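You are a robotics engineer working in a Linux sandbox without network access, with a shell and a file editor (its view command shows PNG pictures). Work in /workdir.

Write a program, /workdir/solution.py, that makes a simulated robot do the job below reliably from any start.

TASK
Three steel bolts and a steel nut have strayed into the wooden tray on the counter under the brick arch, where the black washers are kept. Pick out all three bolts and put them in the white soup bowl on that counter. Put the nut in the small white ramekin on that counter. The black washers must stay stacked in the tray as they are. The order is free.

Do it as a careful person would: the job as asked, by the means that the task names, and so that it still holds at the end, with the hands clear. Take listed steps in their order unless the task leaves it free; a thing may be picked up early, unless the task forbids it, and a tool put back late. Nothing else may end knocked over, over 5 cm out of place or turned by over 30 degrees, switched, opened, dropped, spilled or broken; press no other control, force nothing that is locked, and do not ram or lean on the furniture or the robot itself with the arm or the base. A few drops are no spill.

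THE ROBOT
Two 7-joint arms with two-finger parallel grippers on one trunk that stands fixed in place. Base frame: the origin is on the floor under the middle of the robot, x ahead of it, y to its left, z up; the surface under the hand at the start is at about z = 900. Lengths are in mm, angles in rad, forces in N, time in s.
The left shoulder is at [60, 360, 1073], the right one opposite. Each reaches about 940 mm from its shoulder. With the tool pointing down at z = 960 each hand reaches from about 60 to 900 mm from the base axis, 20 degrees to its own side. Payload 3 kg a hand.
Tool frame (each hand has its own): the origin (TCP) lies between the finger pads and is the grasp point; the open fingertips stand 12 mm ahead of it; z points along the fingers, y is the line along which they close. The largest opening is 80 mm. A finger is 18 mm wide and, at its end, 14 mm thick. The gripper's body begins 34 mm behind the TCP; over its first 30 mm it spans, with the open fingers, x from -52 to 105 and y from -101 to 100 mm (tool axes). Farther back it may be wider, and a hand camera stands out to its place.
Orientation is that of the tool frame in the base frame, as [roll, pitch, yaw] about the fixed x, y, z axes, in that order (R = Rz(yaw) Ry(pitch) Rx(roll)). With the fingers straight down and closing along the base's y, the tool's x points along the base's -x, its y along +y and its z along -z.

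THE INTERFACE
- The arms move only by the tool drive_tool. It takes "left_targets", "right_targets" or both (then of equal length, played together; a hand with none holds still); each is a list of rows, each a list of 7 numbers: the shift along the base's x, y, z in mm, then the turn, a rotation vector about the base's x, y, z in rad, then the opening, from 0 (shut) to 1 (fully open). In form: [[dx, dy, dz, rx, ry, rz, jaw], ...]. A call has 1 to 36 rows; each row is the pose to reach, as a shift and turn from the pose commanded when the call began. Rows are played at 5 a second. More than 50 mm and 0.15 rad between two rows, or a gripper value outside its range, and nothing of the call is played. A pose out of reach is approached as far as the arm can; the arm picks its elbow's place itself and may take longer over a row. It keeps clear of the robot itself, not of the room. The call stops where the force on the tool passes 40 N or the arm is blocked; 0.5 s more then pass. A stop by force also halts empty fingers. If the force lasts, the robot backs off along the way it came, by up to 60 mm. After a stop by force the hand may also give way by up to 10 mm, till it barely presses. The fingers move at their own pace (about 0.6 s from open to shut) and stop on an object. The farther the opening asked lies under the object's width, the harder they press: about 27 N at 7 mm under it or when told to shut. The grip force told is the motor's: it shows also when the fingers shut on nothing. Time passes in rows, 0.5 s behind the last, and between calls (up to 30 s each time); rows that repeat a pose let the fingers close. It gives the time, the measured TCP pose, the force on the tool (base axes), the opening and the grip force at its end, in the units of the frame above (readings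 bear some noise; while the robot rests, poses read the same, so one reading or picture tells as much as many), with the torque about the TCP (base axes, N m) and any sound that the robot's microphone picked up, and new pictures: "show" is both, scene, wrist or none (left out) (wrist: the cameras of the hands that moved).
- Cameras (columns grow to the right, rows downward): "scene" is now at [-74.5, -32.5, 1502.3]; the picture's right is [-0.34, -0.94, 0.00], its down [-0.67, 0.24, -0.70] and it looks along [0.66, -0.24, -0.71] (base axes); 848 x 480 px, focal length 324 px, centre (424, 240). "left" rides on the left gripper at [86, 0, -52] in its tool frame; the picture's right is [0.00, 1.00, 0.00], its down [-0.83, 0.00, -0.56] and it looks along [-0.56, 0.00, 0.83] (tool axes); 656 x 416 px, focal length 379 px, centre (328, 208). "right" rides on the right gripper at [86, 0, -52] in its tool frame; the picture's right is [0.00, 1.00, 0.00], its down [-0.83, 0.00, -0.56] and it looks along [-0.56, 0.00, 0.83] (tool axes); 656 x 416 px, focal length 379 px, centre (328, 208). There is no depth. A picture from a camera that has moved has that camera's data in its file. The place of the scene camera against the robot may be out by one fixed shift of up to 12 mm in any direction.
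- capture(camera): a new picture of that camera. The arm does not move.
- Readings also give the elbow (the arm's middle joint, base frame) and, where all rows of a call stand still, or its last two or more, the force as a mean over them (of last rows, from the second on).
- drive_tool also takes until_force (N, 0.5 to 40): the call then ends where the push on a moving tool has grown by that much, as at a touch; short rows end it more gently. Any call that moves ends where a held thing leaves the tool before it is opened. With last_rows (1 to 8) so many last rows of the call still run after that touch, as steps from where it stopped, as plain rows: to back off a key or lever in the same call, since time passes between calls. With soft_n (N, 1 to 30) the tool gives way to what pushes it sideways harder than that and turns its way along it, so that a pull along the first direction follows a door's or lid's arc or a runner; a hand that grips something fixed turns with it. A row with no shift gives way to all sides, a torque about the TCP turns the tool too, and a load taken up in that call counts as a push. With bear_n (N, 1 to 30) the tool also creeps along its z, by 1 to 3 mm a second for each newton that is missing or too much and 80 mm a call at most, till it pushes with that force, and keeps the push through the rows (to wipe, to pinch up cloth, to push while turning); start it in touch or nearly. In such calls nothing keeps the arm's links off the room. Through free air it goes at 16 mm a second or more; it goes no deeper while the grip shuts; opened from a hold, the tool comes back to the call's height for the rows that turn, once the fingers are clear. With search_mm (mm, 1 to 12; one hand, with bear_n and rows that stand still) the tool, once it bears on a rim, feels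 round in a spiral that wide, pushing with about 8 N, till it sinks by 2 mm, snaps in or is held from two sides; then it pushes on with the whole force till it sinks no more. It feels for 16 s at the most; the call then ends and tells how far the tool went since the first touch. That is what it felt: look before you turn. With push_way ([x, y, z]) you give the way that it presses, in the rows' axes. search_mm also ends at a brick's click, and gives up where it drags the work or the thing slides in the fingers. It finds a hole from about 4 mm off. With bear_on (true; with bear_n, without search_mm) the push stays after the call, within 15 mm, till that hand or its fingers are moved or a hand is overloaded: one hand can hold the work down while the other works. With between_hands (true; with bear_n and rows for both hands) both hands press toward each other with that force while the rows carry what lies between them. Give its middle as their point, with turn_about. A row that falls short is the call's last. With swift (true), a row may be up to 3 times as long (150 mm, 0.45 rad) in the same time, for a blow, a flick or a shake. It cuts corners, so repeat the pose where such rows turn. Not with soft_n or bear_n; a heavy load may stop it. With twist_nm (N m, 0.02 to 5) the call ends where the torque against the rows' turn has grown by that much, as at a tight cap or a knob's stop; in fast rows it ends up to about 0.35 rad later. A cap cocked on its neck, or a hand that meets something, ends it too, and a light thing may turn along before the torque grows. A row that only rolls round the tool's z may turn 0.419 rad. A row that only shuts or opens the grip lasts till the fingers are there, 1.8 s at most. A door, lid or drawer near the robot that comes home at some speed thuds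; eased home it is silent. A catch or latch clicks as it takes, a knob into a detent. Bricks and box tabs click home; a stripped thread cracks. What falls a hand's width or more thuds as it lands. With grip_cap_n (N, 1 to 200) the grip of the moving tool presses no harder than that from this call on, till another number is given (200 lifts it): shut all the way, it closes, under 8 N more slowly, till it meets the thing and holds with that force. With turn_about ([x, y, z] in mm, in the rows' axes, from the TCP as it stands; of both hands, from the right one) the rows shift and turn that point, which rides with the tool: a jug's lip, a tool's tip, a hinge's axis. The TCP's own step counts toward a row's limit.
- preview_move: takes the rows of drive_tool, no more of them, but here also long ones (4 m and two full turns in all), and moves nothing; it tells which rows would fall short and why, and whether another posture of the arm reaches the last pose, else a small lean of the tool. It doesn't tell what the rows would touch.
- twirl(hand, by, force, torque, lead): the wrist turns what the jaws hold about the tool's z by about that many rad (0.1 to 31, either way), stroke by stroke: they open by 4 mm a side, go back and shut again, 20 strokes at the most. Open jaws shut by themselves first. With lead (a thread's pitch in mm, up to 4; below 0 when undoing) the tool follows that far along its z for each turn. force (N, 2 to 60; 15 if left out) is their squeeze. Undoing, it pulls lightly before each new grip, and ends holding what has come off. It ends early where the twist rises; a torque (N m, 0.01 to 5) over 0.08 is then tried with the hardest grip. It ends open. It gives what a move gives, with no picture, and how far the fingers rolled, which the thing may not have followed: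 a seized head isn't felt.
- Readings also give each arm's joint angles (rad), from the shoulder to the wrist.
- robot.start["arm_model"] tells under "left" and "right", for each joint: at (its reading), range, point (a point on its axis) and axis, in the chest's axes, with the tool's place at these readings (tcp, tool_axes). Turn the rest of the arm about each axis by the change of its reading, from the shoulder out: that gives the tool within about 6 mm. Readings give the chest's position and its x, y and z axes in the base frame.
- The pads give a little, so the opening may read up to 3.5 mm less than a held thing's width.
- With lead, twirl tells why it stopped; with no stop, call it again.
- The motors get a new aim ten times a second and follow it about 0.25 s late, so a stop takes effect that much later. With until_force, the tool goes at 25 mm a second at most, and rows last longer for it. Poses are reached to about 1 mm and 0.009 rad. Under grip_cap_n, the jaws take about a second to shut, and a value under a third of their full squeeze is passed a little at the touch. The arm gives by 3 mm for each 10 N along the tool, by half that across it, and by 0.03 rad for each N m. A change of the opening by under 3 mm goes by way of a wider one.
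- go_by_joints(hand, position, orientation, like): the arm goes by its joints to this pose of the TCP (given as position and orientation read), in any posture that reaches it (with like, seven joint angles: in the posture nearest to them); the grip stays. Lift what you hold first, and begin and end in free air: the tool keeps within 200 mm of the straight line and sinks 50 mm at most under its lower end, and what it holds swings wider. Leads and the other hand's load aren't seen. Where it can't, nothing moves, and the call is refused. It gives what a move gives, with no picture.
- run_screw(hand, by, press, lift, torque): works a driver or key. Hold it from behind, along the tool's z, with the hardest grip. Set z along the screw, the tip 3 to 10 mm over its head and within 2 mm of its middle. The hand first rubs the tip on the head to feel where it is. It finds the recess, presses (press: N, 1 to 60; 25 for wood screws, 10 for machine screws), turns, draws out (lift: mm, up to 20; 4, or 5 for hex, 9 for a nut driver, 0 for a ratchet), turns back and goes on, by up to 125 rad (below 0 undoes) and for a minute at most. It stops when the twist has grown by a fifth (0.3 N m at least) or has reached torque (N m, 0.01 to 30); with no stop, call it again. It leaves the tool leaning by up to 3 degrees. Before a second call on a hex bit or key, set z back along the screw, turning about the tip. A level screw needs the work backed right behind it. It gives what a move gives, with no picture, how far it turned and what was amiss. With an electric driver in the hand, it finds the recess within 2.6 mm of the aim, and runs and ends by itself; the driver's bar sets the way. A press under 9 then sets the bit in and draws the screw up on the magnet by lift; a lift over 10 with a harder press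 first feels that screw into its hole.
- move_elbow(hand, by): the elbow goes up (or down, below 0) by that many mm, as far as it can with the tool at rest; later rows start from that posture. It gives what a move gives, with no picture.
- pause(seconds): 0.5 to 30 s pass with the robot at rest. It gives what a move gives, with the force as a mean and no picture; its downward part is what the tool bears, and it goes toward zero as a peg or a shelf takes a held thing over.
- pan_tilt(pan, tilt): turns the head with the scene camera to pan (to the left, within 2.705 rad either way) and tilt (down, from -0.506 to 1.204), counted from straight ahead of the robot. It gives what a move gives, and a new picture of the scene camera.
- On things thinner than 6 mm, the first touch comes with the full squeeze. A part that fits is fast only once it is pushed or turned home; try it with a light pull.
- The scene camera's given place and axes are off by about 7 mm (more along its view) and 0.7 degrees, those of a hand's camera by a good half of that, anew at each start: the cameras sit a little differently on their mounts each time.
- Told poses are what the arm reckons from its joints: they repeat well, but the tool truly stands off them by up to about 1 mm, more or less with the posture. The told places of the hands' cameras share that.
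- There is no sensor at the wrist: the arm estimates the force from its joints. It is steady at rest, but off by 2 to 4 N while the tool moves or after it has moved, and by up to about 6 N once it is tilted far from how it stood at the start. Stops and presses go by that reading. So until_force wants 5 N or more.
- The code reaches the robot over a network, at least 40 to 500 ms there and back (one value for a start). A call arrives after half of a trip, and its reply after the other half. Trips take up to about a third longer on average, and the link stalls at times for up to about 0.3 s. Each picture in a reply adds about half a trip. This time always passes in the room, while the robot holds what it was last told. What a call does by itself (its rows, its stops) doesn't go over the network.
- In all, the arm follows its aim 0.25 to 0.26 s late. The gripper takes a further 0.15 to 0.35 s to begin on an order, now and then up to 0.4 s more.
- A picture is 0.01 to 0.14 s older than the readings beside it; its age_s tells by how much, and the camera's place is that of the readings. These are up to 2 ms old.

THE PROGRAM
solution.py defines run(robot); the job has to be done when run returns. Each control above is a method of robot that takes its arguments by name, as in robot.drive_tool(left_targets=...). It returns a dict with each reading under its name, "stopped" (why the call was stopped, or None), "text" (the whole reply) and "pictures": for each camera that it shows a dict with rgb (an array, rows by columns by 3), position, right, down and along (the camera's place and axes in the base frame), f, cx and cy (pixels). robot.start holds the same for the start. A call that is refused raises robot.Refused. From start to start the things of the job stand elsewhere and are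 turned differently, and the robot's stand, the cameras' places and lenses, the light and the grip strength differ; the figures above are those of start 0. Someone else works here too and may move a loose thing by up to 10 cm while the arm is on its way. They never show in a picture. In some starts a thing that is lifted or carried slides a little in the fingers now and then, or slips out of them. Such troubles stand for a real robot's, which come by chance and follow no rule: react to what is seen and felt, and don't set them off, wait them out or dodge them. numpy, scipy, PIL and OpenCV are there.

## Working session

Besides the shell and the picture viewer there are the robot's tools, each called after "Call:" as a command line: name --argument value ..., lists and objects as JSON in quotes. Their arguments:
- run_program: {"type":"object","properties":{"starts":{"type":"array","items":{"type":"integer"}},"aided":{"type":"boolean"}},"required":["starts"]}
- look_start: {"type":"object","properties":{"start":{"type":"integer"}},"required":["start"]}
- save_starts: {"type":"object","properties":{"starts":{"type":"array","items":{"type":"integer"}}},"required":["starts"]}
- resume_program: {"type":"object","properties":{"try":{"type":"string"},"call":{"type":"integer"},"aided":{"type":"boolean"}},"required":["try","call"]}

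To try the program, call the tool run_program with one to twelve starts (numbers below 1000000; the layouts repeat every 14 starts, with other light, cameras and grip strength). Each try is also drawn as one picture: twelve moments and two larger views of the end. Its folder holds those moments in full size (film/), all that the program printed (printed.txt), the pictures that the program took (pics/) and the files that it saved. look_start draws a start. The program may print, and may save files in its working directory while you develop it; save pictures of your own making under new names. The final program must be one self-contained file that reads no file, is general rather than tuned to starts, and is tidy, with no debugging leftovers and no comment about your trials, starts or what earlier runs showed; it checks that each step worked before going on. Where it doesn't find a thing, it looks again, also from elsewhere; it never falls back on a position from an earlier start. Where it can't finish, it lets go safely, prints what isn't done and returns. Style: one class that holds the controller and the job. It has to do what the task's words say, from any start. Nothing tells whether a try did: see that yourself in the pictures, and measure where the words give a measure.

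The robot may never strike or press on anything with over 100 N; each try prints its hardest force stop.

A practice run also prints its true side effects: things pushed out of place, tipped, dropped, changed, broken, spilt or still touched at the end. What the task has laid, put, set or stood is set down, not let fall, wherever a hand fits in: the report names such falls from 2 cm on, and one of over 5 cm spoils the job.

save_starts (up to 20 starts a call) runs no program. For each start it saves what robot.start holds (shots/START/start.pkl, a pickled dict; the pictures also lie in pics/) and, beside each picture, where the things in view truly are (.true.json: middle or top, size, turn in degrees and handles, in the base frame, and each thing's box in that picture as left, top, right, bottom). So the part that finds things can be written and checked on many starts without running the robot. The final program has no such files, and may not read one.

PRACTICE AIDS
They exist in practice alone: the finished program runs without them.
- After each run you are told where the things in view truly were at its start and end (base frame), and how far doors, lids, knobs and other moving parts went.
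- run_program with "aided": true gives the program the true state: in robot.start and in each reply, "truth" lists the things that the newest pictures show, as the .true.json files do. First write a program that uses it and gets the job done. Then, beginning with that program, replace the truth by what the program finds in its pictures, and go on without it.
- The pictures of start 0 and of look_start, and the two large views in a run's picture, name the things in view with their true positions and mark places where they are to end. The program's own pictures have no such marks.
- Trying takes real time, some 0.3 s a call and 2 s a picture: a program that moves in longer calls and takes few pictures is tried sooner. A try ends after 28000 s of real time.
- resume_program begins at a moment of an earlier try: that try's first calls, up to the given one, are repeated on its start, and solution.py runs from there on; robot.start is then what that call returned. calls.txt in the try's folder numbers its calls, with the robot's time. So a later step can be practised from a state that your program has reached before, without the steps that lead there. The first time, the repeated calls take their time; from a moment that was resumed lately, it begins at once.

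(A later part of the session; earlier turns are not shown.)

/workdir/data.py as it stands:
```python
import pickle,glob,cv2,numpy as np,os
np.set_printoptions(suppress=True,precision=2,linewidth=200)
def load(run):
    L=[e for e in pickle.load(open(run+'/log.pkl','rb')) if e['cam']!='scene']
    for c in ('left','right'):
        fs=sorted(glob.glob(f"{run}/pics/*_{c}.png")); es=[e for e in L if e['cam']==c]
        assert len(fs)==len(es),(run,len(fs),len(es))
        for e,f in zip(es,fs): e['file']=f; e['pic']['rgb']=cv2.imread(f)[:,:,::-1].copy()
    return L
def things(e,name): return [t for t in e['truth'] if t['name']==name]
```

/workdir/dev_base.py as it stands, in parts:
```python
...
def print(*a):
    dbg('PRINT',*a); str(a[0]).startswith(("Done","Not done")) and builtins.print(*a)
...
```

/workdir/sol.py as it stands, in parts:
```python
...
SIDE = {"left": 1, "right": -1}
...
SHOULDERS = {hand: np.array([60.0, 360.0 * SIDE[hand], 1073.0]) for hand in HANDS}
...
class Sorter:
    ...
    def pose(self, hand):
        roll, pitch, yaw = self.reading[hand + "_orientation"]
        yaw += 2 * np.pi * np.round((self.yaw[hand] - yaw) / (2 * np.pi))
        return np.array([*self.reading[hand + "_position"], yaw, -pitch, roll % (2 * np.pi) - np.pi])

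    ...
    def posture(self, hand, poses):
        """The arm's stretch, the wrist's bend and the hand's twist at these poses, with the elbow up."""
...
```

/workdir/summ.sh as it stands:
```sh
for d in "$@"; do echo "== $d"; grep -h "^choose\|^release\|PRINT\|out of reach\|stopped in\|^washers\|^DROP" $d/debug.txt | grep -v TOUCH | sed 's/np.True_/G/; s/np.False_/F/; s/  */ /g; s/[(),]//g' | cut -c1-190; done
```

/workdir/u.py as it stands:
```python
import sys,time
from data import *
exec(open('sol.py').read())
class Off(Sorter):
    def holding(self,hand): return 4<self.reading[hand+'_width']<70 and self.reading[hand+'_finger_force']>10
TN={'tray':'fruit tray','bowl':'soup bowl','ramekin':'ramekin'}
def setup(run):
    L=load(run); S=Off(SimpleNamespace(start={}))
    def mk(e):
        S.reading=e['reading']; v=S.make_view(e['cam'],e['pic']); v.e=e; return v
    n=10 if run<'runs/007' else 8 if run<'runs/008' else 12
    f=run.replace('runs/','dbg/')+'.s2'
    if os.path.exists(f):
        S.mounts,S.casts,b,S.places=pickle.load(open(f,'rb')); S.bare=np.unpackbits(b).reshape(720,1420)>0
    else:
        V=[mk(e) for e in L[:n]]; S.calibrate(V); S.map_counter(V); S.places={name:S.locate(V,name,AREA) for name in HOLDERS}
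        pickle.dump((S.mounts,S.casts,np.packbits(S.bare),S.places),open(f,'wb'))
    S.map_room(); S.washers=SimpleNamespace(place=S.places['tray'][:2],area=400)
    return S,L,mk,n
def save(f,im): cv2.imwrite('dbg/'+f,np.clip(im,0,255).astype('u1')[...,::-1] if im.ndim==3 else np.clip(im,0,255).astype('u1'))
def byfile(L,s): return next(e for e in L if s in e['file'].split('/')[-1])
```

```bash
cd /workdir && cp sol.py solution.py; bash summ.sh runs/011_start41 | head -90
```

```text
== runs/011_start41
washers [742. 94.] dtype=float32 np.int64380 [-0.5 -0.5]
washers [742. 94.] dtype=float32 np.int64380 [-0.5 -0.5]
choose bolt [701.24 34.63 912.3 -0.01 0.07 0. ] 'left' [705.23 34.6  920.  -0.01 0.  0. ] 36 1.3 G 4.4
release [ 615.54 -144.66 920.84 -0. 0. 0. ] fall 2.4 pile 2.3
DROP bolt [ 638. -137.] [-103 48 -217]
PRINT The bolt slipped out of the fingers.
choose bolt [781.52 34.71 912.3 0.01 0.07 0. ] 'left' [784.81 34.73 920.84 0.01 0.1  0. ] 36 4.2 G 4.6
 [42 t=92.4] l 5 [784.2 34.2 975.4] [3.138 -0.097 0.009] [-0.1 -1.1 0.4] 0.0 24.3 stopped in row 5 left hand: the held thing left the tool
PRINT The bolt slipped out of the fingers.
choose bolt [773.26 21.06 912.3 0.36 0.07 0. ] 'left' [776.34 22.22 920.84 0.36 0.1  0. ] 36 4.9 G 4.2
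release [ 621.17 -171.63 930.67 0.6 0. 0. ] fall 11.8 pile 5.8
DROP bolt [ 684. -120.] [-84 -1 -241]
PRINT The bolt slipped out of the fingers.
choose bolt [670.54 -83.88 906.3 5.71 0.07 0. ] 'left' [670.92 -83.3  914.84 1.  -0.1  0. ] 80.0 34.0 G 4.0
release [ 607.09 -160.21 934.99 0.75 -0.2 0. ] fall 15.4 pile 11.2
choose nut [701.8 154.69 911. -0.01 1.57 0. ] 'right' [700.59 154.01 921.55 0.51 0.2  0. ] 47.0 13.1 G 2.8
release [ 623.13 -403.5 930. 0.15 0. 0. ] fall 11.0 pile 4.1
DROP nut [652. 99.] [5 -179 -454]
PRINT The nut slipped out of the fingers.
choose nut [664.53 111.01 911. -0.05 1.57 0. ] 'right' [671.77 110.47 920.84 -0.07 0.1  0. ] 50.0 31.4 G 2.5
 [91 t=193.5] r 3 [671.9 109.9 920.8] [-3.135 -0.1 -0.08] [0.7 0.1 -1.1] 0.0 21.5 stopped in row 3 right hand: the held thing left the tool
PRINT The fingers did not get the nut or not it alone; looking again.
PRINT Looking for a nut.
PRINT The tray is not seen where it was; looking for it.
washers [734. 96.] dtype=float32 np.int64387 [-1.5 0.5]
PRINT Looking for a nut.
PRINT The tray is not seen where it was; looking for it.
washers [736. 96.] dtype=float32 np.int64409 [-0.5 0.5]
choose bolt [767.77 155.2 912.3 0.03 0.07 0. ] 'left' [771.76 155.32 920.  0.03 0.  0. ] 36 1.3 G 5.8
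release [ 606.51 -156.82 931.02 -0.6 0.3 0. ] fall 12.1 pile 11.0
DROP bolt [604. -63.] [-42 -14 -292]
 [151 t=398.9] l 19 [606.0 -103.6 975.2] [3.136 -0.269 -0.543] [-0.4 0.5 -2.2] 35.5 0.0 left hand out of reach approached as far as the arm can: row 18 row 18: joint 1 at its end 1 is at the
PRINT The bolt slipped out of the fingers.
choose bolt [588.25 -50.6 906.3 5.76 0.07 0. ] 'left' [577.3  -44.23 914.84 -0.53 0.1  0. ] 36 13.4 G 3.9
release [ 598.38 -153.78 930.4 -0.15 0.1 0. ] fall 11.4 pile 11.4
 [162 t=422.1] l 7 [585.4 -80.6 976.4] [-3.136 -0.105 -0.4] [-0.2 0.5 -1.3] 8.5 31.3 left hand out of reach approached as far as the arm can: row 3 row 3: joint 1 at its end 1 is at the shou
release [ 598.38 -153.78 930.4 -0.15 0.1 0. ] fall 11.4 pile 11.4
 [163 t=423.5] l 5 [585.3 -80.7 976.3] [-3.136 -0.105 -0.4] [0.1 0.7 -0.5] 8.5 31.1 left hand out of reach approached as far as the arm can: row 1 row 1: joint 1 at its end 1 is at the shoul
release [ 598.38 -153.78 930.4 -0.15 0.1 0. ] fall 11.4 pile 11.4
 [164 t=425.0] l 5 [585.3 -80.7 976.3] [-3.136 -0.105 -0.4] [-0.1 0.3 -0.4] 8.5 30.8 left hand out of reach approached as far as the arm can: row 1 row 1: joint 1 at its end 1 is at the shou
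release [ 598.38 -153.78 930.4 -0.15 0.1 0. ] fall 11.4 pile 11.4
 [165 t=426.4] l 5 [585.3 -80.7 976.3] [-3.136 -0.105 -0.4] [0.2 0.6 -0.2] 8.5 31.1 left hand out of reach approached as far as the arm can: row 1 row 1: joint 1 at its end 1 is at the shoul
release [ 598.38 -153.78 930.4 -0.15 0.1 0. ] fall 11.4 pile 11.4
 [166 t=427.9] l 5 [585.3 -80.7 976.3] [-3.136 -0.105 -0.4] [0.1 0.0 0.3] 8.5 31.0 left hand out of reach approached as far as the arm can: row 1 row 1: joint 1 at its end 1 is at the should
release [ 598.38 -153.78 930.4 -0.15 0.1 0. ] fall 11.4 pile 11.4
 [167 t=429.3] l 5 [585.3 -80.7 976.3] [-3.136 -0.105 -0.4] [0.5 0.1 -0.1] 8.5 30.7 left hand out of reach approached as far as the arm can: row 1 row 1: joint 1 at its end 1 is at the shoul
release [559.6 172.49 916.1 -0.6 0.1 0. ] fall 2.1 pile 2.1
choose bolt [567.97 165.12 906.3 -0.6 0.07 0. ] 'left' [571.27 162.87 914.  -0.6  0.  0. ] 36 2.5 G 5.1
 [182 t=463.4] l 6 [571.5 162.7 976.7] [3.138 0.005 -0.595] [-0.1 1.0 -0.7] 0.0 23.1 stopped in row 6 left hand: the held thing left the tool
PRINT The bolt slipped out of the fingers.
choose bolt [573.52 193.36 906.3 5.42 0.07 0. ] 'left' [576.1  190.31 914.  2.27 0.  0. ] 36 5.8 G 5.1
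release [ 597.89 -158.57 931.85 1.2 -0.2 0. ] fall 12.5 pile 7.7
 [194 t=495.6] l 17 [593.7 -89.0 975.9] [-3.14 0.159 1.417] [-1.5 -0.1 -0.6] 8.5 30.8 left hand out of reach approached as far as the arm can: row 13 row 13: joint 1 at its end 1 is at the s
release [ 597.89 -158.57 931.85 1.2 -0.2 0. ] fall 12.5 pile 7.7
 [195 t=497.1] l 5 [594.6 -89.2 975.7] [3.141 0.159 1.417] [-1.2 -0.2 -1.0] 8.5 30.7 left hand out of reach approached as far as the arm can: row 1 row 1: joint 1 at its end 1 is at the shou
release [ 597.89 -158.57 931.85 1.2 -0.2 0. ] fall 12.5 pile 7.7
 [196 t=498.6] l 5 [594.7 -89.2 975.7] [3.141 0.159 1.417] [-1.2 -0.4 -2.0] 8.5 31.4 left hand out of reach approached as far as the arm can: row 1 row 1: joint 1 at its end 1 is at the shou
release [ 597.89 -158.57 931.85 1.2 -0.2 0. ] fall 12.5 pile 7.7
 [197 t=499.9] l 5 [594.7 -89.2 975.7] [3.141 0.159 1.417] [-1.2 0.0 -1.8] 8.5 31.1 left hand out of reach approached as far as the arm can: row 1 row 1: joint 1 at its end 1 is at the shoul
release [ 597.89 -158.57 931.85 1.2 -0.2 0. ] fall 12.5 pile 7.7
 [198 t=501.3] l 5 [594.7 -89.1 975.7] [3.141 0.159 1.417] [-1.0 0.2 -1.6] 8.5 30.9 left hand out of reach approached as far as the arm can: row 1 row 1: joint 1 at its end 1 is at the shoul
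release [ 597.89 -158.57 931.85 1.2 -0.2 0. ] fall 12.5 pile 7.7
 [199 t=502.6] l 5 [594.7 -89.2 975.7] [3.141 0.159 1.417] [-0.7 -0.2 -0.9] 8.5 30.9 left hand out of reach approached as far as the arm can: row 1 row 1: joint 1 at its end 1 is at the shou
release [572.65 161.55 915.88 2.25 0. 0. ] fall 2.2 pile 2.2
PRINT Looking for a nut.
 [224 t=584.5] l 21 [667.4 -25.3 1029.6] [-3.138 -0.443 0.414] [0.7 1.4 0.3] 79.5 0.1 left hand out of reach approached as far as the arm can: row 13 row 13: joint 1 at its end 1 is at the s
 [230 t=607.5] l 19 [776.8 80.3 1030.2] [3.136 -0.403 0.659] [0.4 0.8 -0.9] 79.5 0.1 left hand out of reach approached as far as the arm can: row 14 row 14: joint 1 at its end 1 is at the sh
choose bolt [570. 165.69 906.3 5.4 0.07 0. ] 'left' [572.54 162.61 914.  2.26 0.  0. ] 36 5.8 G 4.7
release [ 600.96 -163.57 930.43 2.4 -0.2 0. ] fall 10.9 pile 10.7
 [252 t=687.2] l 16 [601.9 -88.8 975.8] [-3.141 0.159 2.369] [0.4 0.2 0.0] 8.5 31.3 left hand out of reach approached as far as the arm can: row 12 row 12: joint 1 at its end 1 is at the sho
release [ 600.96 -163.57 930.43 2.4 -0.2 0. ] fall 10.9 pile 10.7
 [253 t=688.6] l 5 [601.7 -89.3 976.3] [-3.141 0.159 2.369] [0.6 -0.1 0.4] 8.5 30.8 left hand out of reach approached as far as the arm can: row 1 row 1: joint 1 at its end 1 is at the shoul
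release [ 600.96 -163.57 930.43 2.4 -0.2 0. ] fall 10.9 pile 10.7
 [254 t=690.1] l 5 [601.7 -89.1 976.3] [-3.141 0.159 2.369] [0.6 -0.8 1.4] 8.5 30.9 left hand out of reach approached as far as the arm can: row 1 row 1: joint 1 at its end 1 is at the shoul
release [ 600.96 -163.57 930.43 2.4 -0.2 0. ] fall 10.9 pile 10.7
 [255 t=691.5] l 5 [601.7 -89.1 976.3] [-3.141 0.159 2.369] [0.4 -0.7 1.7] 8.5 31.1 left hand out of reach approached as far as the arm can: row 1 row 1: joint 1 at its end 1 is at the shoul
release [ 600.96 -163.57 930.43 2.4 -0.2 0. ] fall 10.9 pile 10.7
 [256 t=692.9] l 5 [601.7 -89.1 976.3] [-3.141 0.159 2.369] [0.0 -1.0 1.0] 8.5 31.0 left hand out of reach approached as far as the arm can: row 1 row 1: joint 1 at its end 1 is at the shoul
release [ 600.96 -163.57 930.43 2.4 -0.2 0. ] fall 10.9 pile 10.7
 [257 t=694.2] l 5 [601.7 -89.1 976.3] [-3.141 0.159 2.369] [-0.2 -0.9 1.5] 8.5 31.1 left hand out of reach approached as far as the arm can: row 1 row 1: joint 1 at its end 1 is at the shou
release [572.7 161.92 915.98 2.25 0. 0. ] fall 2.1 pile 2.1
choose bolt [571.18 165.34 906.3 -0.88 0.07 0. ] 'left' [573.72 162.26 914.  2.26 0.  0. ] 36 5.8 G 5.5
 [272 t=728.9] l 6 [573.3 161.9 976.4] [-3.141 0.0 2.266] [-0.5 0.3 -1.1] 0.0 23.7 stopped in row 6 left hand: the held thing left the tool
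PRINT The bolt slipped out of the fingers.
choose bolt [568.62 170.2 906.3 5.78 0.07 0. ] 'left' [572.12 168.28 914.  -0.5  0.  0. ] 36 2.3 G 5.8
release [ 620.38 -158.34 931.04 -0.6 0. 0. ] fall 12.4 pile 12.1
 [284 t=761.6] l 15 [608.2 -50.7 976.6] [-3.14 0.0 -0.572] [-0.7 -0.1 -0.4] 8.5 31.6 left hand out of reach approached as far as the arm can: row 10 row 10: joint 1 at its end 1 is at the sh
release [ 620.38 -158.34 931.04 -0.6 0. 0. ] fall 12.4 pile 12.1
 [285 t=762.9] l 7 [608.4 -51.4 976.1] [-3.14 0.0 -0.572] [-0.8 -0.8 -1.0] 8.5 30.9 left hand out of reach approached as far as the arm can: row 1 row 1: joint 1 at its end 1 is at the shoul
```

```bash
cd /workdir && bash summ.sh runs/011_start41 | tail -n +91 | grep -v "joint 1 at\|^release" | cut -c1-170 | head -30; grep -h "\[162 t\|\[194 t" runs/011_start41/debug.txt; python3 - <<'EOF'
from data import *
import numpy as np
L=load('runs/011_start41')
for e in L:
    r=e['reading']
    if e['cam']=='left' and e['n']<290: print(e['n'],r['left_position'],np.round(r['left_orientation'][1:],2),np.round(r['left_joint angles'],2),np.round(r['left_elbow']))
import pickle
s=pickle.load(open('shots/0/start.pkl','rb'))
for h in ('left','right'):
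    m=s['arm_model'][h]
    print(h, m if h=='left' else '')
EOF
```

```text
choose bolt [568.71 165.2 906.3 -0.45 0.07 0. ] 'left' [572.31 163.47 914.  -0.45 0.  0. ] 36 2.2 G 6.1
PRINT Looking for a nut.
choose bolt [569.13 165.35 906.3 -0.44 0.07 0. ] 'left' [572.73 163.65 914.  -0.44 0.  0. ] 36 2.1 G 5.3
PRINT The bolt slipped out of the fingers.
PRINT Looking for a bolt.
PRINT Looking for a bolt.
washers [736. 96.] dtype=float32 np.int64377 [-0.5 0.5]
PRINT Not done: a bolt was not seen in the bowl; a nut was not seen in the ramekin.
   [162 t=422.1] l 7 [585.4, -80.6, 976.4] [-3.136, -0.105, -0.4] [-0.2, 0.5, -1.3] 8.5 31.3 left hand out of reach, approached as far as the arm can: row 3 (row 3: joint 1 at its end (1 is at the shoulder); short by 19.0 mm and 0.07 rad)
   [194 t=495.6] l 17 [593.7, -89.0, 975.9] [-3.14, 0.159, 1.417] [-1.5, -0.1, -0.6] 8.5 30.8 left hand out of reach, approached as far as the arm can: row 13 (row 13: joint 1 at its end (1 is at the shoulder); short by 4.0 mm and 0.017 rad)
0 [627.8, 177.4, 1241.7] [0.   3.14] [ 0.24  0.13  0.08  1.47 -0.01  1.55  0.32] [ 177.  325. 1376.]
2 [599.6, 250.2, 1070.3] [-0.15  2.9 ] [ 0.16  0.1   0.04  1.92 -0.01  1.28 -0.04] [ 171.  338. 1379.]
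4 [680.1, 329.9, 1199.7] [-0.15  1.57] [ 0.05  0.2   0.05  1.48 -0.16  1.48 -1.45] [ 204.  349. 1366.]
6 [600.2, 249.9, 1070.2] [-0.3 -0. ] [ 0.12 -0.12  0.09  2.3  -0.08  0.66 -2.88] [ 103.  347. 1396.]
18 [619.9, -20.3, 1230.0] [-0.54 -0.3 ] [ 0.32  0.08  0.32  1.75 -0.26  0.82 -2.68] [ 150.  303. 1382.]
20 [650.2, 201.2, 1259.2] [-0.6  0. ] [ 0.16 -0.16  0.13  1.97 -0.2   0.76 -2.74] [  89.  345. 1398.]
23 [710.0, 106.7, 1100.7] [-0.45 -0.37] [ 0.2   0.23  0.18  1.84 -0.07  0.62 -3.1 ] [ 206.  315. 1362.]
25 [705.0, 35.2, 965.0] [-0. -0.] [ 0.35  0.65  0.16  1.41 -0.1   1.09 -2.62] [ 296.  261. 1276.]
34 [628.5, -105.7, 1009.8] [-0.4  0. ] [ 0.67  0.49  0.07  1.63 -0.43  0.76 -2.14] [ 231.  218. 1312.]
36 [784.9, 35.5, 965.5] [-0.1  0. ] [ 0.35  0.89  0.14  1.02 -0.17  1.15 -2.64] [ 335.  248. 1209.]
44 [746.0, 34.5, 1010.2] [-0.4   0.01] [ 0.4   0.55  0.08  1.56 -0.35  0.7  -2.44] [ 273.  263. 1300.]
46 [776.3, 22.5, 965.5] [-0.1   0.36] [ 0.4   0.9   0.1   0.98 -0.16  1.19 -2.27] [ 332.  236. 1205.]
55 [650.8, -140.4, 1010.5] [-0.4   0.57] [ 0.79  0.76  0.    1.14 -0.42  1.18 -1.63] [ 256.  163. 1245.]
57 [671.1, -83.0, 959.7] [0.1  0.99] [ 0.52  0.78  0.13  1.2   0.01  1.16 -1.54] [ 298.  212. 1241.]
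65 [606.7, -161.2, 975.1] [0.2  0.75] [ 0.58  0.8   0.21  1.14  0.05  1.23 -1.68] [ 286.  191. 1236.]
72 [580.0, -186.2, 1010.0] [-0.4   0.74] [ 0.91  0.77  0.    1.09 -0.41  1.34 -1.38] [ 233.  140. 1241.]
126 [765.5, 103.2, 1070.1] [-0.5  -0.34] [ 0.7   0.44 -0.4   1.68  0.29  0.57 -3.32] [ 236.  254. 1327.]
128 [701.8, 127.1, 1029.7] [-0.95 -0.35] [ 0.1   0.34  0.35  2.2   0.38 -0.36 -3.55] [ 234.  315. 1346.]
130 [798.6, 76.8, 1029.7] [-0.25  0.95] [ 0.84  1.11 -1.04  0.8   0.66  1.44 -2.  ] [ 314.  182. 1176.]
132 [704.0, 244.4, 1070.3] [-0.5  -0.18] [ 1.29  0.31 -1.14  2.06  0.54  0.49 -3.5 ] [ 168.  258. 1364.]
134 [645.2, 254.9, 1030.0] [-0.9  -0.17] [ 0.22  0.1  -0.05  2.52 -0.02 -0.37 -3.12] [ 171.  339. 1380.]
136 [746.3, 229.5, 1030.0] [-0.21  1.32] [ 1.09  0.98 -1.31  1.44  0.76  1.34 -2.01] [ 257.  152. 1230.]
138 [545.5, 267.5, 1070.0] [-0.49 -0.19] [ 2.54  0.47 -2.32  2.57  0.7   0.48 -3.64] [  18.  258. 1381.]
140 [685.0, 110.5, 1099.9] [-0.5  -0.38] [ 2.46 -0.32 -2.02  1.96 -0.51  0.57 -2.81] [ 211.  387. 1361.]
142 [734.3, 96.9, 1159.7] [-0.3   0.22] [ 2.79 -0.64 -2.03  1.34 -0.82  1.32 -2.16] [ 291.  366. 1304.]
144 [772.0, 155.6, 965.8] [0.   0.03] [ 2.8  -1.   -2.12  1.24 -0.83  1.33 -2.47] [ 355.  391. 1209.]
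153 [571.3, -20.8, 1009.9] [-0.4  -0.54] [ 2.51 -1.27 -1.48  2.02 -1.58  1.27 -2.23] [ 350.  471. 1173.]
155 [577.2, -43.6, 960.6] [-0.1  -0.53] [ 2.72 -1.3  -1.57  1.76 -1.38  1.45 -2.33] [ 372.  408. 1157.]
174 [542.1, 179.3, 1009.6] [-0.35 -0.5 ] [ 1.91 -1.38 -1.34  2.4  -1.5   1.32 -2.42] [ 239.  622. 1151.]
176 [571.7, 163.2, 959.1] [ 0.  -0.6] [ 2.19 -1.31 -1.47  2.09 -1.3   1.53 -2.59] [ 303.  560. 1161.]
184 [542.1, 179.1, 1010.5] [-0.35 -0.49] [ 1.92 -1.37 -1.34  2.4  -1.49  1.31 -2.41] [ 238.  621. 1154.]
187 [576.2, 190.1, 959.2] [0.   2.27] [ 2.11 -1.04 -1.57  2.12 -1.12  1.3   0.16] [ 271.  552. 1232.]
206 [590.9, 137.9, 1010.2] [-0.4   2.25] [ 2.58 -1.   -1.67  1.63 -0.96  1.85  0.12] [ 333.  434. 1237.]
209 [607.6, 128.2, 1069.9] [-0.5  -0.39] [ 2.12 -1.31 -1.32  2.18 -1.57  1.27 -2.29] [ 283.  575. 1176.]
211 [561.4, 147.7, 1030.1] [-0.85 -0.4 ] [ 1.87 -1.4  -1.42  2.52 -2.08  1.02 -2.05] [ 229.  632. 1138.]
213 [645.3, 104.1, 1030.3] [-0.2  1.1] [ 2.56 -1.23 -1.46  1.67 -1.38  1.76 -0.94] [ 351.  454. 1188.]
215 [509.0, 16.4, 1069.6] [-0.5  -0.65] [ 2.33 -1.42 -1.25  2.28 -1.63  1.38 -2.28] [ 329.  531. 1145.]
217 [468.0, 48.4, 1030.0] [-0.85 -0.65] [ 2.03 -1.4  -1.4   2.62 -2.07  1.01 -2.03] [ 270.  600. 1142.]
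219 [539.4, -16.4, 1030.5] [-0.2   0.84] [ 2.72 -1.2  -1.44  1.8  -1.34  1.73 -0.9 ] [ 358.  404. 1199.]
221 [664.1, -16.9, 1069.6] [-0.5  -0.56] [ 2.6  -1.35 -1.4   1.76 -1.65  1.31 -2.43] [ 364.  448. 1154.]
223 [613.3, 15.0, 1030.0] [-0.9  -0.56] [ 2.3  -1.44 -1.5   2.19 -2.17  0.97 -2.1 ] [ 330.  538. 1118.]
225 [667.4, -25.3, 1029.6] [-0.44  0.41] [ 2.86 -1.24 -1.54  1.54 -1.68  1.66 -1.48] [ 369.  364. 1179.]
227 [764.9, 97.1, 1070.4] [-0.5  -0.36] [ 2.51 -1.37 -1.43  1.58 -1.66  1.3  -2.49] [ 357.  475. 1147.]
229 [700.4, 119.5, 1029.7] [-0.95 -0.35] [ 2.18 -1.43 -1.54  2.09 -2.22  0.92 -2.08] [ 306.  569. 1121.]
231 [776.8, 80.3, 1030.2] [-0.4   0.66] [ 2.86 -1.29 -1.57  1.23 -1.71  1.67 -1.57] [ 374.  366. 1161.]
233 [708.8, 240.5, 1069.8] [-0.5  -0.18] [ 2.09 -1.39 -1.35  1.96 -1.66  1.34 -2.36] [ 281.  588. 1148.]
235 [652.0, 250.4, 1030.2] [-0.89 -0.19] [ 1.8  -1.43 -1.47  2.35 -2.16  1.   -2.06] [ 211.  645. 1126.]
237 [751.6, 224.7, 1029.9] [-0.2   1.32] [ 2.56 -1.31 -1.46  1.35 -1.52  1.83 -1.06] [ 358.  459. 1162.]
239 [552.4, 270.3, 1069.7] [-0.5  -0.18] [ 1.69 -1.45 -1.18  2.47 -1.58  1.39 -2.25] [ 173.  659. 1141.]
241 [502.5, 278.6, 1030.7] [-0.85 -0.17] [ 1.36 -1.41 -1.33  2.81 -2.03  0.99 -2.03] [  73.  679. 1143.]
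243 [594.2, 255.1, 1029.6] [-0.2   1.32] [ 2.05 -1.11 -1.39  2.04 -1.23  1.65 -0.85] [ 260.  568. 1227.]
245 [572.8, 162.0, 958.8] [0.   2.26] [ 2.18 -1.11 -1.56  2.1  -1.16  1.35  0.21] [ 289.  544. 1216.]
264 [592.8, 137.5, 1010.0] [-0.4   2.26] [ 2.59 -1.13 -1.58  1.6  -1.07  1.95  0.17] [ 347.  440. 1206.]
266 [573.6, 162.1, 958.8] [0.   2.26] [ 2.19 -1.32 -1.48  2.08 -1.3   1.52  0.26] [ 304.  559. 1160.]
274 [593.7, 138.4, 1010.5] [-0.4   2.27] [ 2.58 -1.13 -1.58  1.61 -1.06  1.94  0.18] [ 346.  442. 1208.]
277 [572.0, 168.4, 958.7] [ 0.  -0.5] [ 2.19 -1.43 -1.43  2.09 -1.38  1.63 -2.49] [ 308.  565. 1129.]
left {'at': [0.26983, -0.25848, 0.13422, 2.10853, 0.03438, 1.28805, 0.38851], 'range': [[-2.86234, 2.86234], [-1.72788, 1.72788], [-2.86234, 2.86234], [0.10472, 3.03687], [-2.86234, 2.86234], [-0.57596, 3.12414], [-3.64774, 2.07694]], 'point': [[60.0, 360.0, 0.0], [60.0, 360.0, 0.0], [-17.9, 381.5, 305.5], [55.4, 349.8, 326.4], [416.7, 198.2, 299.0], [416.7, 198.2, 299.0], [498.3, 164.8, 192.2]], 'axis': [[0.0, 0.0, -1.0], [0.2665, 0.9638, 0.0], [0.2464, -0.0681, -0.9668], [0.3889, 0.9207, 0.0342], [-0.8887, 0.365, 0.2776], [0.3803, 0.9249, 0.0011], [-0.0018, -0.0005, 1.0]], 'slides': [False, False, False, False, False, False, False], 'tcp': [498.4, 164.9, 92.2], 'tool_axes': [[-1.0, 0.0016, -0.0018], [0.0016, 1.0, 0.0005], [0.0018, 0.0005, -1.0]]}
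right 
```

```bash
cd /workdir && python3 - <<'EOF'
import pickle,glob,numpy as np
for r in sorted(glob.glob('runs/00[89]*')+glob.glob('runs/01*')):
    L=pickle.load(open(r+'/log.pkl','rb'))
    out=[]
    for h in ('left','right'):
        J=np.array([e['reading'][h+'_joint angles'] for e in L])
        out.append('%s j1[%.1f %.1f] j3[%.1f %.1f] j5[%.1f %.1f] j6min %.2f j7[%.1f %.1f]'%(h[0],J[:,0].min(),J[:,0].max(),J[:,2].min(),J[:,2].max(),J[:,4].min(),J[:,4].max(),J[:,5].min(),J[:,6].min(),J[:,6].max()))
    print(r[5:],*out)
EOF
grep -n -A14 "choose nut.*664.53" runs/011_start41/debug.txt | sed 's/  */ /g' | cut -c1-200; python3 - <<'EOF'
from data import *
L=load('runs/011_start41')
last={}
for i,e in enumerate(L):
    for t in e['truth'] or []:
        if t['name']=='nut':
            c=tuple(t['centre'])
            if c!=last.get('n'): print(i,e['n'],e['file'],t); last['n']=c
EOF
```

```text
008_start0 l j1[-0.1 0.3] j3[-0.2 0.3] j5[-0.3 0.0] j6min 0.62 j7[-3.1 0.4] r j1[-0.5 0.6] j3[-0.2 0.6] j5[-0.6 0.0] j6min 0.46 j7[-3.2 0.2]
008_start5 l j1[-0.1 0.3] j3[-0.2 0.3] j5[-0.3 0.0] j6min 0.58 j7[-3.1 0.3] r j1[-0.5 0.5] j3[-0.2 0.7] j5[-0.7 0.4] j6min 0.33 j7[-3.5 0.2]
009_start29 l j1[-0.1 0.6] j3[-0.5 0.3] j5[-0.5 0.1] j6min 0.67 j7[-3.2 0.4] r j1[-0.7 0.4] j3[-0.1 0.6] j5[-0.6 0.1] j6min 0.50 j7[-3.2 0.2]
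009_start30 l j1[-0.2 0.6] j3[-0.6 0.4] j5[-0.5 0.1] j6min 0.59 j7[-3.2 0.1] r j1[-0.1 0.6] j3[-0.3 0.3] j5[-0.5 0.1] j6min 0.38 j7[-3.3 0.3]
009_start31 l j1[-0.2 2.9] j3[-1.6 0.4] j5[-1.6 0.0] j6min 0.60 j7[-3.1 0.5] r j1[-0.3 0.6] j3[-0.2 0.6] j5[-0.4 0.1] j6min 0.32 j7[-3.2 0.3]
009_start32 l j1[-0.0 1.1] j3[-0.5 0.4] j5[-0.5 0.1] j6min 0.55 j7[-3.2 0.3] r j1[-0.4 0.5] j3[-0.1 0.3] j5[-0.4 -0.0] j6min 0.57 j7[-3.3 0.2]
009_start34 l j1[-0.2 0.5] j3[-0.4 0.4] j5[-0.5 0.0] j6min 0.59 j7[-3.1 0.1] r j1[-0.5 0.5] j3[-0.2 0.6] j5[-0.6 0.0] j6min 0.44 j7[-3.2 0.3]
009_start35 l j1[-0.1 0.6] j3[-0.2 0.3] j5[-0.3 0.0] j6min 0.58 j7[-3.1 0.4] r j1[-0.4 0.5] j3[-0.1 0.6] j5[-0.6 0.1] j6min 0.36 j7[-3.1 0.2]
009_start36 l j1[0.0 0.9] j3[-0.5 0.3] j5[-0.4 0.1] j6min 0.46 j7[-3.2 0.1] r j1[-0.3 0.6] j3[-0.2 0.3] j5[-0.4 0.2] j6min 0.34 j7[-3.3 0.4]
009_start37 l j1[-0.0 1.1] j3[-0.8 0.4] j5[-0.5 0.5] j6min 0.61 j7[-3.4 0.2] r j1[-1.1 0.6] j3[-0.2 1.0] j5[-0.6 0.2] j6min 0.34 j7[-3.3 0.4]
010_start31 l j1[-2.0 0.7] j3[-0.1 2.2] j5[-2.1 0.1] j6min -0.33 j7[-3.2 0.1] r j1[-0.2 0.3] j3[-0.1 0.6] j5[-0.4 0.0] j6min 0.33 j7[-3.2 0.2]
010_start38 l j1[-0.1 0.7] j3[-0.5 0.3] j5[-0.5 0.1] j6min 0.46 j7[-3.2 0.5] r j1[-2.5 0.5] j3[-0.1 2.3] j5[-0.6 1.1] j6min -0.32 j7[-3.6 0.1]
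010_start39 l j1[-0.2 0.6] j3[-0.2 0.4] j5[-0.4 -0.0] j6min 0.38 j7[-3.1 0.2] r j1[-2.3 0.6] j3[-0.2 2.3] j5[-2.0 0.0] j6min 0.15 j7[-3.1 0.2]
010_start40 l j1[-0.3 0.8] j3[-0.5 0.3] j5[-0.6 0.0] j6min 0.40 j7[-3.3 0.4] r j1[-0.1 0.6] j3[-0.5 0.3] j5[-0.4 0.1] j6min 0.31 j7[-3.4 0.3]
010_start41 l j1[-0.1 1.7] j3[-2.3 0.5] j5[-0.4 1.1] j6min -0.38 j7[-3.6 0.3] r j1[-2.2 0.8] j3[-0.3 2.1] j5[-2.0 0.8] j6min -0.29 j7[-3.1 0.2]
011_start30 l j1[-0.0 2.9] j3[-2.7 0.4] j5[-2.3 0.7] j6min -0.36 j7[-3.6 0.1] r j1[-0.4 0.4] j3[-0.2 0.3] j5[-0.5 0.0] j6min 0.39 j7[-3.1 0.3]
011_start31 l j1[-0.0 1.1] j3[-0.6 0.4] j5[-0.5 0.2] j6min 0.55 j7[-3.2 0.1] r j1[-0.3 0.6] j3[-0.1 0.3] j5[-0.5 0.0] j6min 0.32 j7[-3.1 0.2]
011_start32 l j1[-0.0 1.0] j3[-0.4 0.4] j5[-0.5 0.1] j6min 0.56 j7[-3.1 0.3] r j1[-0.3 0.5] j3[-0.1 0.3] j5[-0.4 0.1] j6min 0.37 j7[-3.3 0.2]
011_start34 l j1[-0.2 0.5] j3[-0.4 0.4] j5[-0.5 0.0] j6min 0.47 j7[-3.1 0.1] r j1[-0.2 0.6] j3[-0.2 0.4] j5[-0.5 0.0] j6min 0.43 j7[-3.2 0.3]
011_start38 l j1[-0.1 0.6] j3[-0.4 0.3] j5[-0.5 0.1] j6min 0.67 j7[-3.2 0.5] r j1[-0.6 0.5] j3[-0.1 0.6] j5[-2.1 0.1] j6min -0.03 j7[-3.3 0.1]
011_start41 l j1[0.0 2.9] j3[-2.3 0.3] j5[-2.2 0.8] j6min -0.37 j7[-3.6 0.3] r j1[-2.1 0.5] j3[-0.1 2.6] j5[-2.0 0.7] j6min -0.34 j7[-3.5 0.2]
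125:choose nut [664.53 111.01 911. -0.05 1.57 0. ] ('right', ([671.77, 110.47, 920.84, -0.07, 0.1 , 0. ]), (50.0), (31.4), np.True_) 2.5
126- [85 t=185.6] r 9 [671.5, 111.1, 965.8] [3.14, -0.1, -0.07] [1.0, 0.1, -1.2] 50.0 0.1 
127- sight nut [665. 111. 911.] 0.76 True
128-parts [86] 0.1s ('n', '', ([665, 111, 911]), (-0.09), ([0.8, 0.8]))
129- [87 t=187.1] r 2 [671.4, 109.5, 955.8] [3.14, -0.099, -0.079] [1.4, 0.2, -0.8] 50.0 0.1 
130- [88 t=189.0] r 7 [672.3, 110.5, 927.2] [3.14, -0.1, -0.07] [0.2, -0.9, 0.1] 50.0 0.0 
131- [89 t=191.1] r 11 [672.0, 110.6, 919.2] [3.14, -0.1, -0.07] [1.1, -0.4, 1.4] 50.0 0.1 stopped in row 7 (right hand): TOUCH
132- [90 t=192.1] r 2 [672.1, 109.8, 921.0] [-3.133, -0.1, -0.08] [0.1, 0.6, -1.2] 50.0 0.1 
133- [91 t=193.5] r 3 [671.9, 109.9, 920.8] [-3.135, -0.1, -0.08] [0.7, 0.1, -1.1] 0.0 21.5 stopped in row 3 (right hand): the held thing left the tool
134- [92 t=195.1] r 3 [672.0, 109.9, 920.8] [-3.133, -0.1, -0.08] [0.9, 0.1, -0.6] 15.0 0.0 
135-PRINT The fingers did not get the nut, or not it alone; looking again.
136-PRINT Looking for a nut.
137- [93 t=196.7] r 5 [672.1, 109.5, 975.5] [-3.133, -0.1, -0.08] [0.9, -0.9, -1.2] 15.0 0.0 
138- [94 t=199.7] r 12 [629.0, 83.9, 1070.2] [-3.142, -0.499, 0.66] [0.1, -1.1, -2.6] 80.0 0.1 
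139- holder tray [732.5 94.5 0.02] fit 0.49 seen 0.52 [7.5 1.5]
0 0 runs/011_start41/pics/000_right.png {'name': 'nut', 'centre': [702.0, 155.0, 911.0], 'size': [21.0, 24.0, 10.0], 'yaw': 180.0, 'tilt': 0, 'foot_top_z': [906.0, 916.0]}
23 84 runs/011_start41/pics/104_right.png {'name': 'nut', 'centre': [664.0, 110.0, 911.0], 'size': [21.0, 24.0, 10.0], 'yaw': 177.0, 'tilt': 0, 'foot_top_z': [906.0, 916.0]}
25 95 runs/011_start41/pics/117_right.png {'name': 'nut', 'centre': [646.0, 110.0, 911.0], 'size': [21.0, 24.0, 10.0], 'yaw': -179.0, 'tilt': 0, 'foot_top_z': [906.0, 916.0]}
```

```bash
cd /workdir && grep -n -A16 "choose bolt.*569.13" runs/011_start41/debug.txt | sed 's/  */ /g' | cut -c1-200; grep -h -A12 "RELAY" runs/00[89]*/debug.txt runs/01*/debug.txt | grep "^release" | sed 's/  */ /g' | cut -c1-100
```

```text
748:choose bolt [569.13 165.35 906.3 -0.44 0.07 0. ] ('left', ([572.73, 163.65, 914. , -0.44, 0. , 0. ]), 36, (2.1), np.True_) 5.3
749- [348 t=957.8] l 20 [572.8, 164.3, 959.0] [3.138, 0.002, -0.441] [-0.6, -0.3, 0.4] 35.8 0.0 
750- sight bolt [570. 165. 906.] 0.68 True
751-parts [349] 0.7s ('b', '', ([570, 165, 906]), (-0.46), ([-0.2, -0.4])) ('n', 'LOST', ([649, 111, 911]), (-0.09), ([2.8, 0.8]))
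752- [350 t=960.0] l 2 [573.5, 163.0, 948.6] [-3.135, 0.004, -0.442] [-0.4, -0.6, 0.9] 35.8 0.1 
753- [351 t=962.0] l 7 [573.0, 162.1, 919.8] [3.138, 0.002, -0.441] [-0.4, -0.2, 0.7] 35.8 0.0 
754- [352 t=964.0] l 10 [573.1, 163.0, 912.3] [3.141, -0.005, -0.442] [1.0, 0.1, 0.7] 35.8 0.1 stopped in row 7 (left hand): TOUCH
755- [353 t=965.0] l 2 [573.9, 162.7, 914.2] [3.138, 0.002, -0.443] [-0.5, -0.2, 0.2] 35.8 0.2 
756- [354 t=966.8] l 3 [573.9, 162.6, 914.0] [3.138, 0.002, -0.443] [-0.6, 0.5, -0.2] 8.5 30.7 
757- [355 t=968.6] l 6 [573.2, 162.6, 976.0] [3.14, 0.002, -0.443] [1.1, 1.0, -1.1] 0.0 24.1 
758-PRINT The bolt slipped out of the fingers.
759- [356 t=970.4] l 6 [538.3, 180.0, 1010.0] [-3.138, -0.4, -0.447] [-0.5, -0.7, -1.2] 80.0 0.0 heard: thud
760-parts [357] 4.3s ('b', 'LOST', ([570, 165, 906]), (-0.46), ([-36.2, 326.6])) ('n', 'LOST', ([649, 111, 911]), (-0.09), ([2.8, 0.8]))
761-PRINT Looking for a bolt.
762- [358 t=976.6] l 4 [528.2, 180.3, 1070.0] [3.14, -0.504, -0.368] [0.6, 1.0, -0.6] 80.0 0.1 
763- holder tray [719.5 93. 0.02] fit 0.27 seen 0.26 [-5.5 0. ]
764- sight nut [646. 109. 911.] 0.73 False
release [648.29 -90.03 917.12 -0. 0.1 0. ] fall 2.1 pile 2.1
release [600.35 14.82 915.64 0.45 0. 0. ] fall 2.0 pile 2.0
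release [693.26 -14.37 916.08 -0. 0.1 0. ] fall 2.2 pile 2.2
release [645.1 14.7 915.43 0.6 0. 0. ] fall 2.0 pile 2.0
release [649.34 -89.35 916.02 0.15 0. 0. ] fall 2.1 pile 2.1
release [599.65 15.52 915.83 0.45 0. 0. ] fall 2.0 pile 2.0
release [664.46 -59.42 916.12 -0. 0. 0. ] fall 2.2 pile 2.2
```

```bash
cd /workdir && cat > t11.py <<'EOF'
import pickle,glob,numpy as np
from u import *
S=Off(SimpleNamespace(start={}))
seen=set(); D=[]
for r in sorted(glob.glob('runs/009*')+glob.glob('runs/01*')):
    L=pickle.load(open(r+'/log.pkl','rb'))
    for h in ('left','right'):
        for e in L:
            rd=e['reading']; J=tuple(np.round(rd[h+'_joint angles'],2))
            if J in seen: continue
            seen.add(J); S.reading=rd; S.yaw[h]=SIDE[h]*1.5; p=S.pose(h)
            if np.linalg.norm(p[:3]-[520,SIDE[h]*540,1260])<10 and r>'runs/011': print(r[5:],h[0],e['n'],np.array(J),np.round(rd[h+'_elbow']))
            st,b,tw=S.posture(h,p[None]); x,y=p[:2]-SHOULDERS[h][:2]
            D.append([*J,st[0],b[0],tw[0],tw[0]-SIDE[h]*(p[3]-np.arctan2(y,x)),p[4]])
D=np.array(D); np.set_printoptions(suppress=True,precision=2,linewidth=200)
ok=(abs(D[:,2])<.7)
print(len(D),ok.sum())
print(D[ok&((D[:,5]<.36)|(abs(D[:,10])>.6))][:40])
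EOF
python3 t11.py
```

```text
011_start30 l 135 [ 2.06  0.41 -2.56  1.98  0.23  1.31 -3.2 ] [  71.  285. 1391.]
011_start30 l 150 [ 2.05  0.41 -2.56  1.98  0.23  1.31 -3.2 ] [  71.  284. 1391.]
011_start30 l 154 [ 2.05  0.41 -2.56  1.98  0.24  1.31 -3.2 ] [  71.  284. 1391.]
011_start30 l 158 [ 2.05  0.41 -2.56  1.98  0.24  1.31 -3.21] [  72.  284. 1390.]
011_start30 r 23 [-0.09 -0.34 -0.23  1.99 -0.11  1.29 -2.94] [  30. -376. 1398.]
011_start30 r 161 [-0.35 -0.33 -0.01  1.99 -0.03  1.28 -3.  ] [  37. -352. 1399.]
011_start31 l 82 [ 0.24 -0.38 -0.49  1.98 -0.24  1.31 -2.83] [  21.  409. 1394.]
011_start31 l 142 [ 0.34 -0.4  -0.56  1.99 -0.28  1.31 -2.8 ] [  17.  422. 1391.]
011_start31 r 23 [-0.19 -0.33 -0.14  1.99 -0.09  1.28 -2.95] [  33. -366. 1398.]
011_start31 r 111 [-0.27 -0.33 -0.08  1.99 -0.06  1.28 -2.98] [  36. -360. 1399.]
011_start32 l 75 [ 0.09 -0.35 -0.37  1.98 -0.18  1.3  -2.88] [  27.  393. 1396.]
011_start32 l 141 [ 0.06 -0.35 -0.35  1.99 -0.17  1.29 -2.89] [  26.  390. 1396.]
011_start32 r 110 [-0.3  -0.33 -0.05  1.99 -0.05  1.28 -2.98] [  36. -357. 1399.]
011_start32 r 144 [-0.29 -0.32 -0.06  1.99 -0.05  1.28 -2.99] [  37. -359. 1399.]
011_start34 l 26 [-0.17 -0.33 -0.16  1.99 -0.09  1.29 -2.96] [  33.  369. 1398.]
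011_start34 l 41 [-0.17 -0.33 -0.17  1.99 -0.09  1.29 -2.96] [  33.  369. 1398.]
011_start34 l 43 [-0.16 -0.33 -0.17  1.99 -0.09  1.29 -2.96] [  33.  369. 1398.]
011_start34 l 101 [ 0.12 -0.36 -0.4   1.99 -0.19  1.29 -2.88] [  24.  397. 1395.]
011_start34 r 23 [-0.16 -0.33 -0.17  1.99 -0.1   1.28 -2.95] [  32. -370. 1398.]
011_start34 r 72 [-0.07 -0.34 -0.24  1.98 -0.12  1.29 -2.93] [  30. -377. 1398.]
011_start34 r 81 [-0.07 -0.34 -0.24  1.99 -0.12  1.29 -2.93] [  30. -377. 1398.]
011_start38 l 26 [-0.14 -0.33 -0.18  1.99 -0.1   1.28 -2.94] [  31.  371. 1398.]
011_start38 l 91 [ 0.18 -0.37 -0.44  1.98 -0.22  1.3  -2.85] [  24.  402. 1395.]
011_start38 r 23 [-0.2  -0.33 -0.13  1.99 -0.09  1.28 -2.96] [  33. -365. 1398.]
011_start38 r 73 [-0.62 -0.34  0.22  1.99  0.05  1.28 -3.06] [  48. -329. 1398.]
011_start38 r 142 [-0.51 -0.33  0.13  1.99  0.01  1.28 -3.03] [  43. -339. 1398.]
011_start41 l 75 [ 0.48 -0.44 -0.67  1.98 -0.34  1.33 -2.75] [  16.  441. 1386.]
011_start41 l 392 [ 0.53 -0.46 -0.7   1.97 -0.37  1.35 -2.74] [  16.  448. 1384.]
011_start41 r 126 [-1.26 -0.46  0.71  1.98  0.32  1.33 -3.27] [  86. -263. 1384.]
011_start41 r 136 [-1.26 -0.46  0.7   1.98  0.32  1.33 -3.27] [  85. -263. 1384.]
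011_start41 r 153 [-1.25 -0.46  0.7   1.98  0.32  1.33 -3.26] [  84. -264. 1384.]
011_start41 r 187 [-1.25 -0.46  0.7   1.98  0.31  1.33 -3.26] [  84. -265. 1385.]
011_start41 r 206 [-1.24 -0.46  0.69  1.98  0.31  1.33 -3.26] [  84. -266. 1385.]
011_start41 r 209 [-1.24 -0.45  0.69  1.98  0.31  1.32 -3.26] [  84. -266. 1385.]
011_start41 r 211 [-1.24 -0.45  0.69  1.98  0.31  1.33 -3.26] [  83. -266. 1385.]
011_start41 r 227 [-1.23 -0.45  0.69  1.98  0.31  1.32 -3.26] [  83. -267. 1385.]
011_start41 r 233 [-1.23 -0.45  0.69  1.98  0.3   1.32 -3.26] [  83. -267. 1385.]
011_start41 r 235 [-1.23 -0.45  0.68  1.98  0.3   1.32 -3.26] [  83. -267. 1385.]
011_start41 r 237 [-1.23 -0.45  0.68  1.98  0.3   1.32 -3.25] [  82. -267. 1385.]
011_start41 r 264 [-1.22 -0.45  0.68  1.98  0.3   1.32 -3.25] [  82. -268. 1386.]
011_start41 r 296 [-1.22 -0.45  0.67  1.98  0.3   1.32 -3.25] [  81. -269. 1386.]
011_start41 r 317 [-1.21 -0.44  0.67  1.98  0.3   1.32 -3.25] [  81. -269. 1386.]
011_start41 r 329 [-1.21 -0.44  0.67  1.98  0.29  1.32 -3.25] [  80. -270. 1386.]
011_start41 r 335 [-1.2  -0.44  0.66  1.98  0.29  1.32 -3.24] [  80. -270. 1386.]
011_start41 r 367 [-1.19 -0.44  0.66  1.98  0.29  1.32 -3.24] [  79. -271. 1387.]
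011_start41 r 375 [-1.19 -0.44  0.65  1.98  0.29  1.32 -3.24] [  79. -272. 1387.]
011_start41 r 377 [-1.19 -0.44  0.65  1.98  0.28  1.32 -3.24] [  79. -272. 1387.]
011_start41 r 389 [-1.18 -0.44  0.65  1.98  0.28  1.32 -3.24] [  79. -273. 1387.]
981 746
[[ -0.07  -0.06   0.06   2.45   0.01   0.35  -3.17 396.79   0.35  -0.02  -0.     0.4 ]
 [ -0.27  -0.12   0.27   2.48   0.08   0.32  -3.2  387.61   0.32  -0.     0.     0.45]
 [ -0.03  -0.16   0.16   2.57   0.16   0.34  -3.35 361.38   0.33  -0.2   -0.11   0.4 ]
 [  0.74  -0.08  -0.15   2.7    0.07  -0.33  -3.21 320.3    0.33  -3.15  -3.14   0.84]
 [  0.06  -0.12  -0.07   2.48  -0.02   0.32  -3.13 387.83   0.33  -0.    -0.01   0.45]
 [  0.43  -0.27  -0.18   2.65  -0.12   0.31  -3.05 337.38   0.31  -0.01  -0.01   0.45]
 [ -0.08   0.16   0.5    2.44   0.28  -0.35  -3.43 399.4    0.35  -3.14  -3.13   0.9 ]
 [  0.39   0.09  -0.06   2.54   0.    -0.38  -3.14 372.12   0.38   3.13   3.13   0.9 ]
 [  0.63   0.09  -0.32   2.52  -0.1   -0.37  -3.04 375.42   0.37   3.14   3.14   0.9 ]
 [  0.39   0.09  -0.07   2.53  -0.02  -0.37  -3.12 374.44   0.37  -3.14  -3.14   0.9 ]
 [  0.65   0.32  -0.33   2.22  -0.33  -0.36  -2.79 458.15   0.35  -3.14  -3.14   0.95]
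 [  0.53   0.    -0.46   2.6    0.    -0.3   -3.14 352.64   0.3    3.14   3.14   0.84]
 [ -0.16  -0.05   0.16   2.45  -0.16   0.35  -2.85 397.81   0.36   0.36   0.21   0.4 ]
 [ -0.02  -0.11   0.02   2.48   0.01   0.32  -3.14 388.5    0.32  -0.    -0.01   0.45]
 [  0.25   0.23  -0.11   2.    -2.06  -0.03  -1.07 428.96   0.32   2.91   2.79   0.9 ]
 [  0.1    0.34   0.35   2.2    0.38  -0.36  -3.55 463.17   0.35   3.13   3.14   0.95]
 [  0.22   0.1   -0.05   2.52  -0.02  -0.37  -3.12 378.15   0.37   3.14   3.14   0.9 ]]
```

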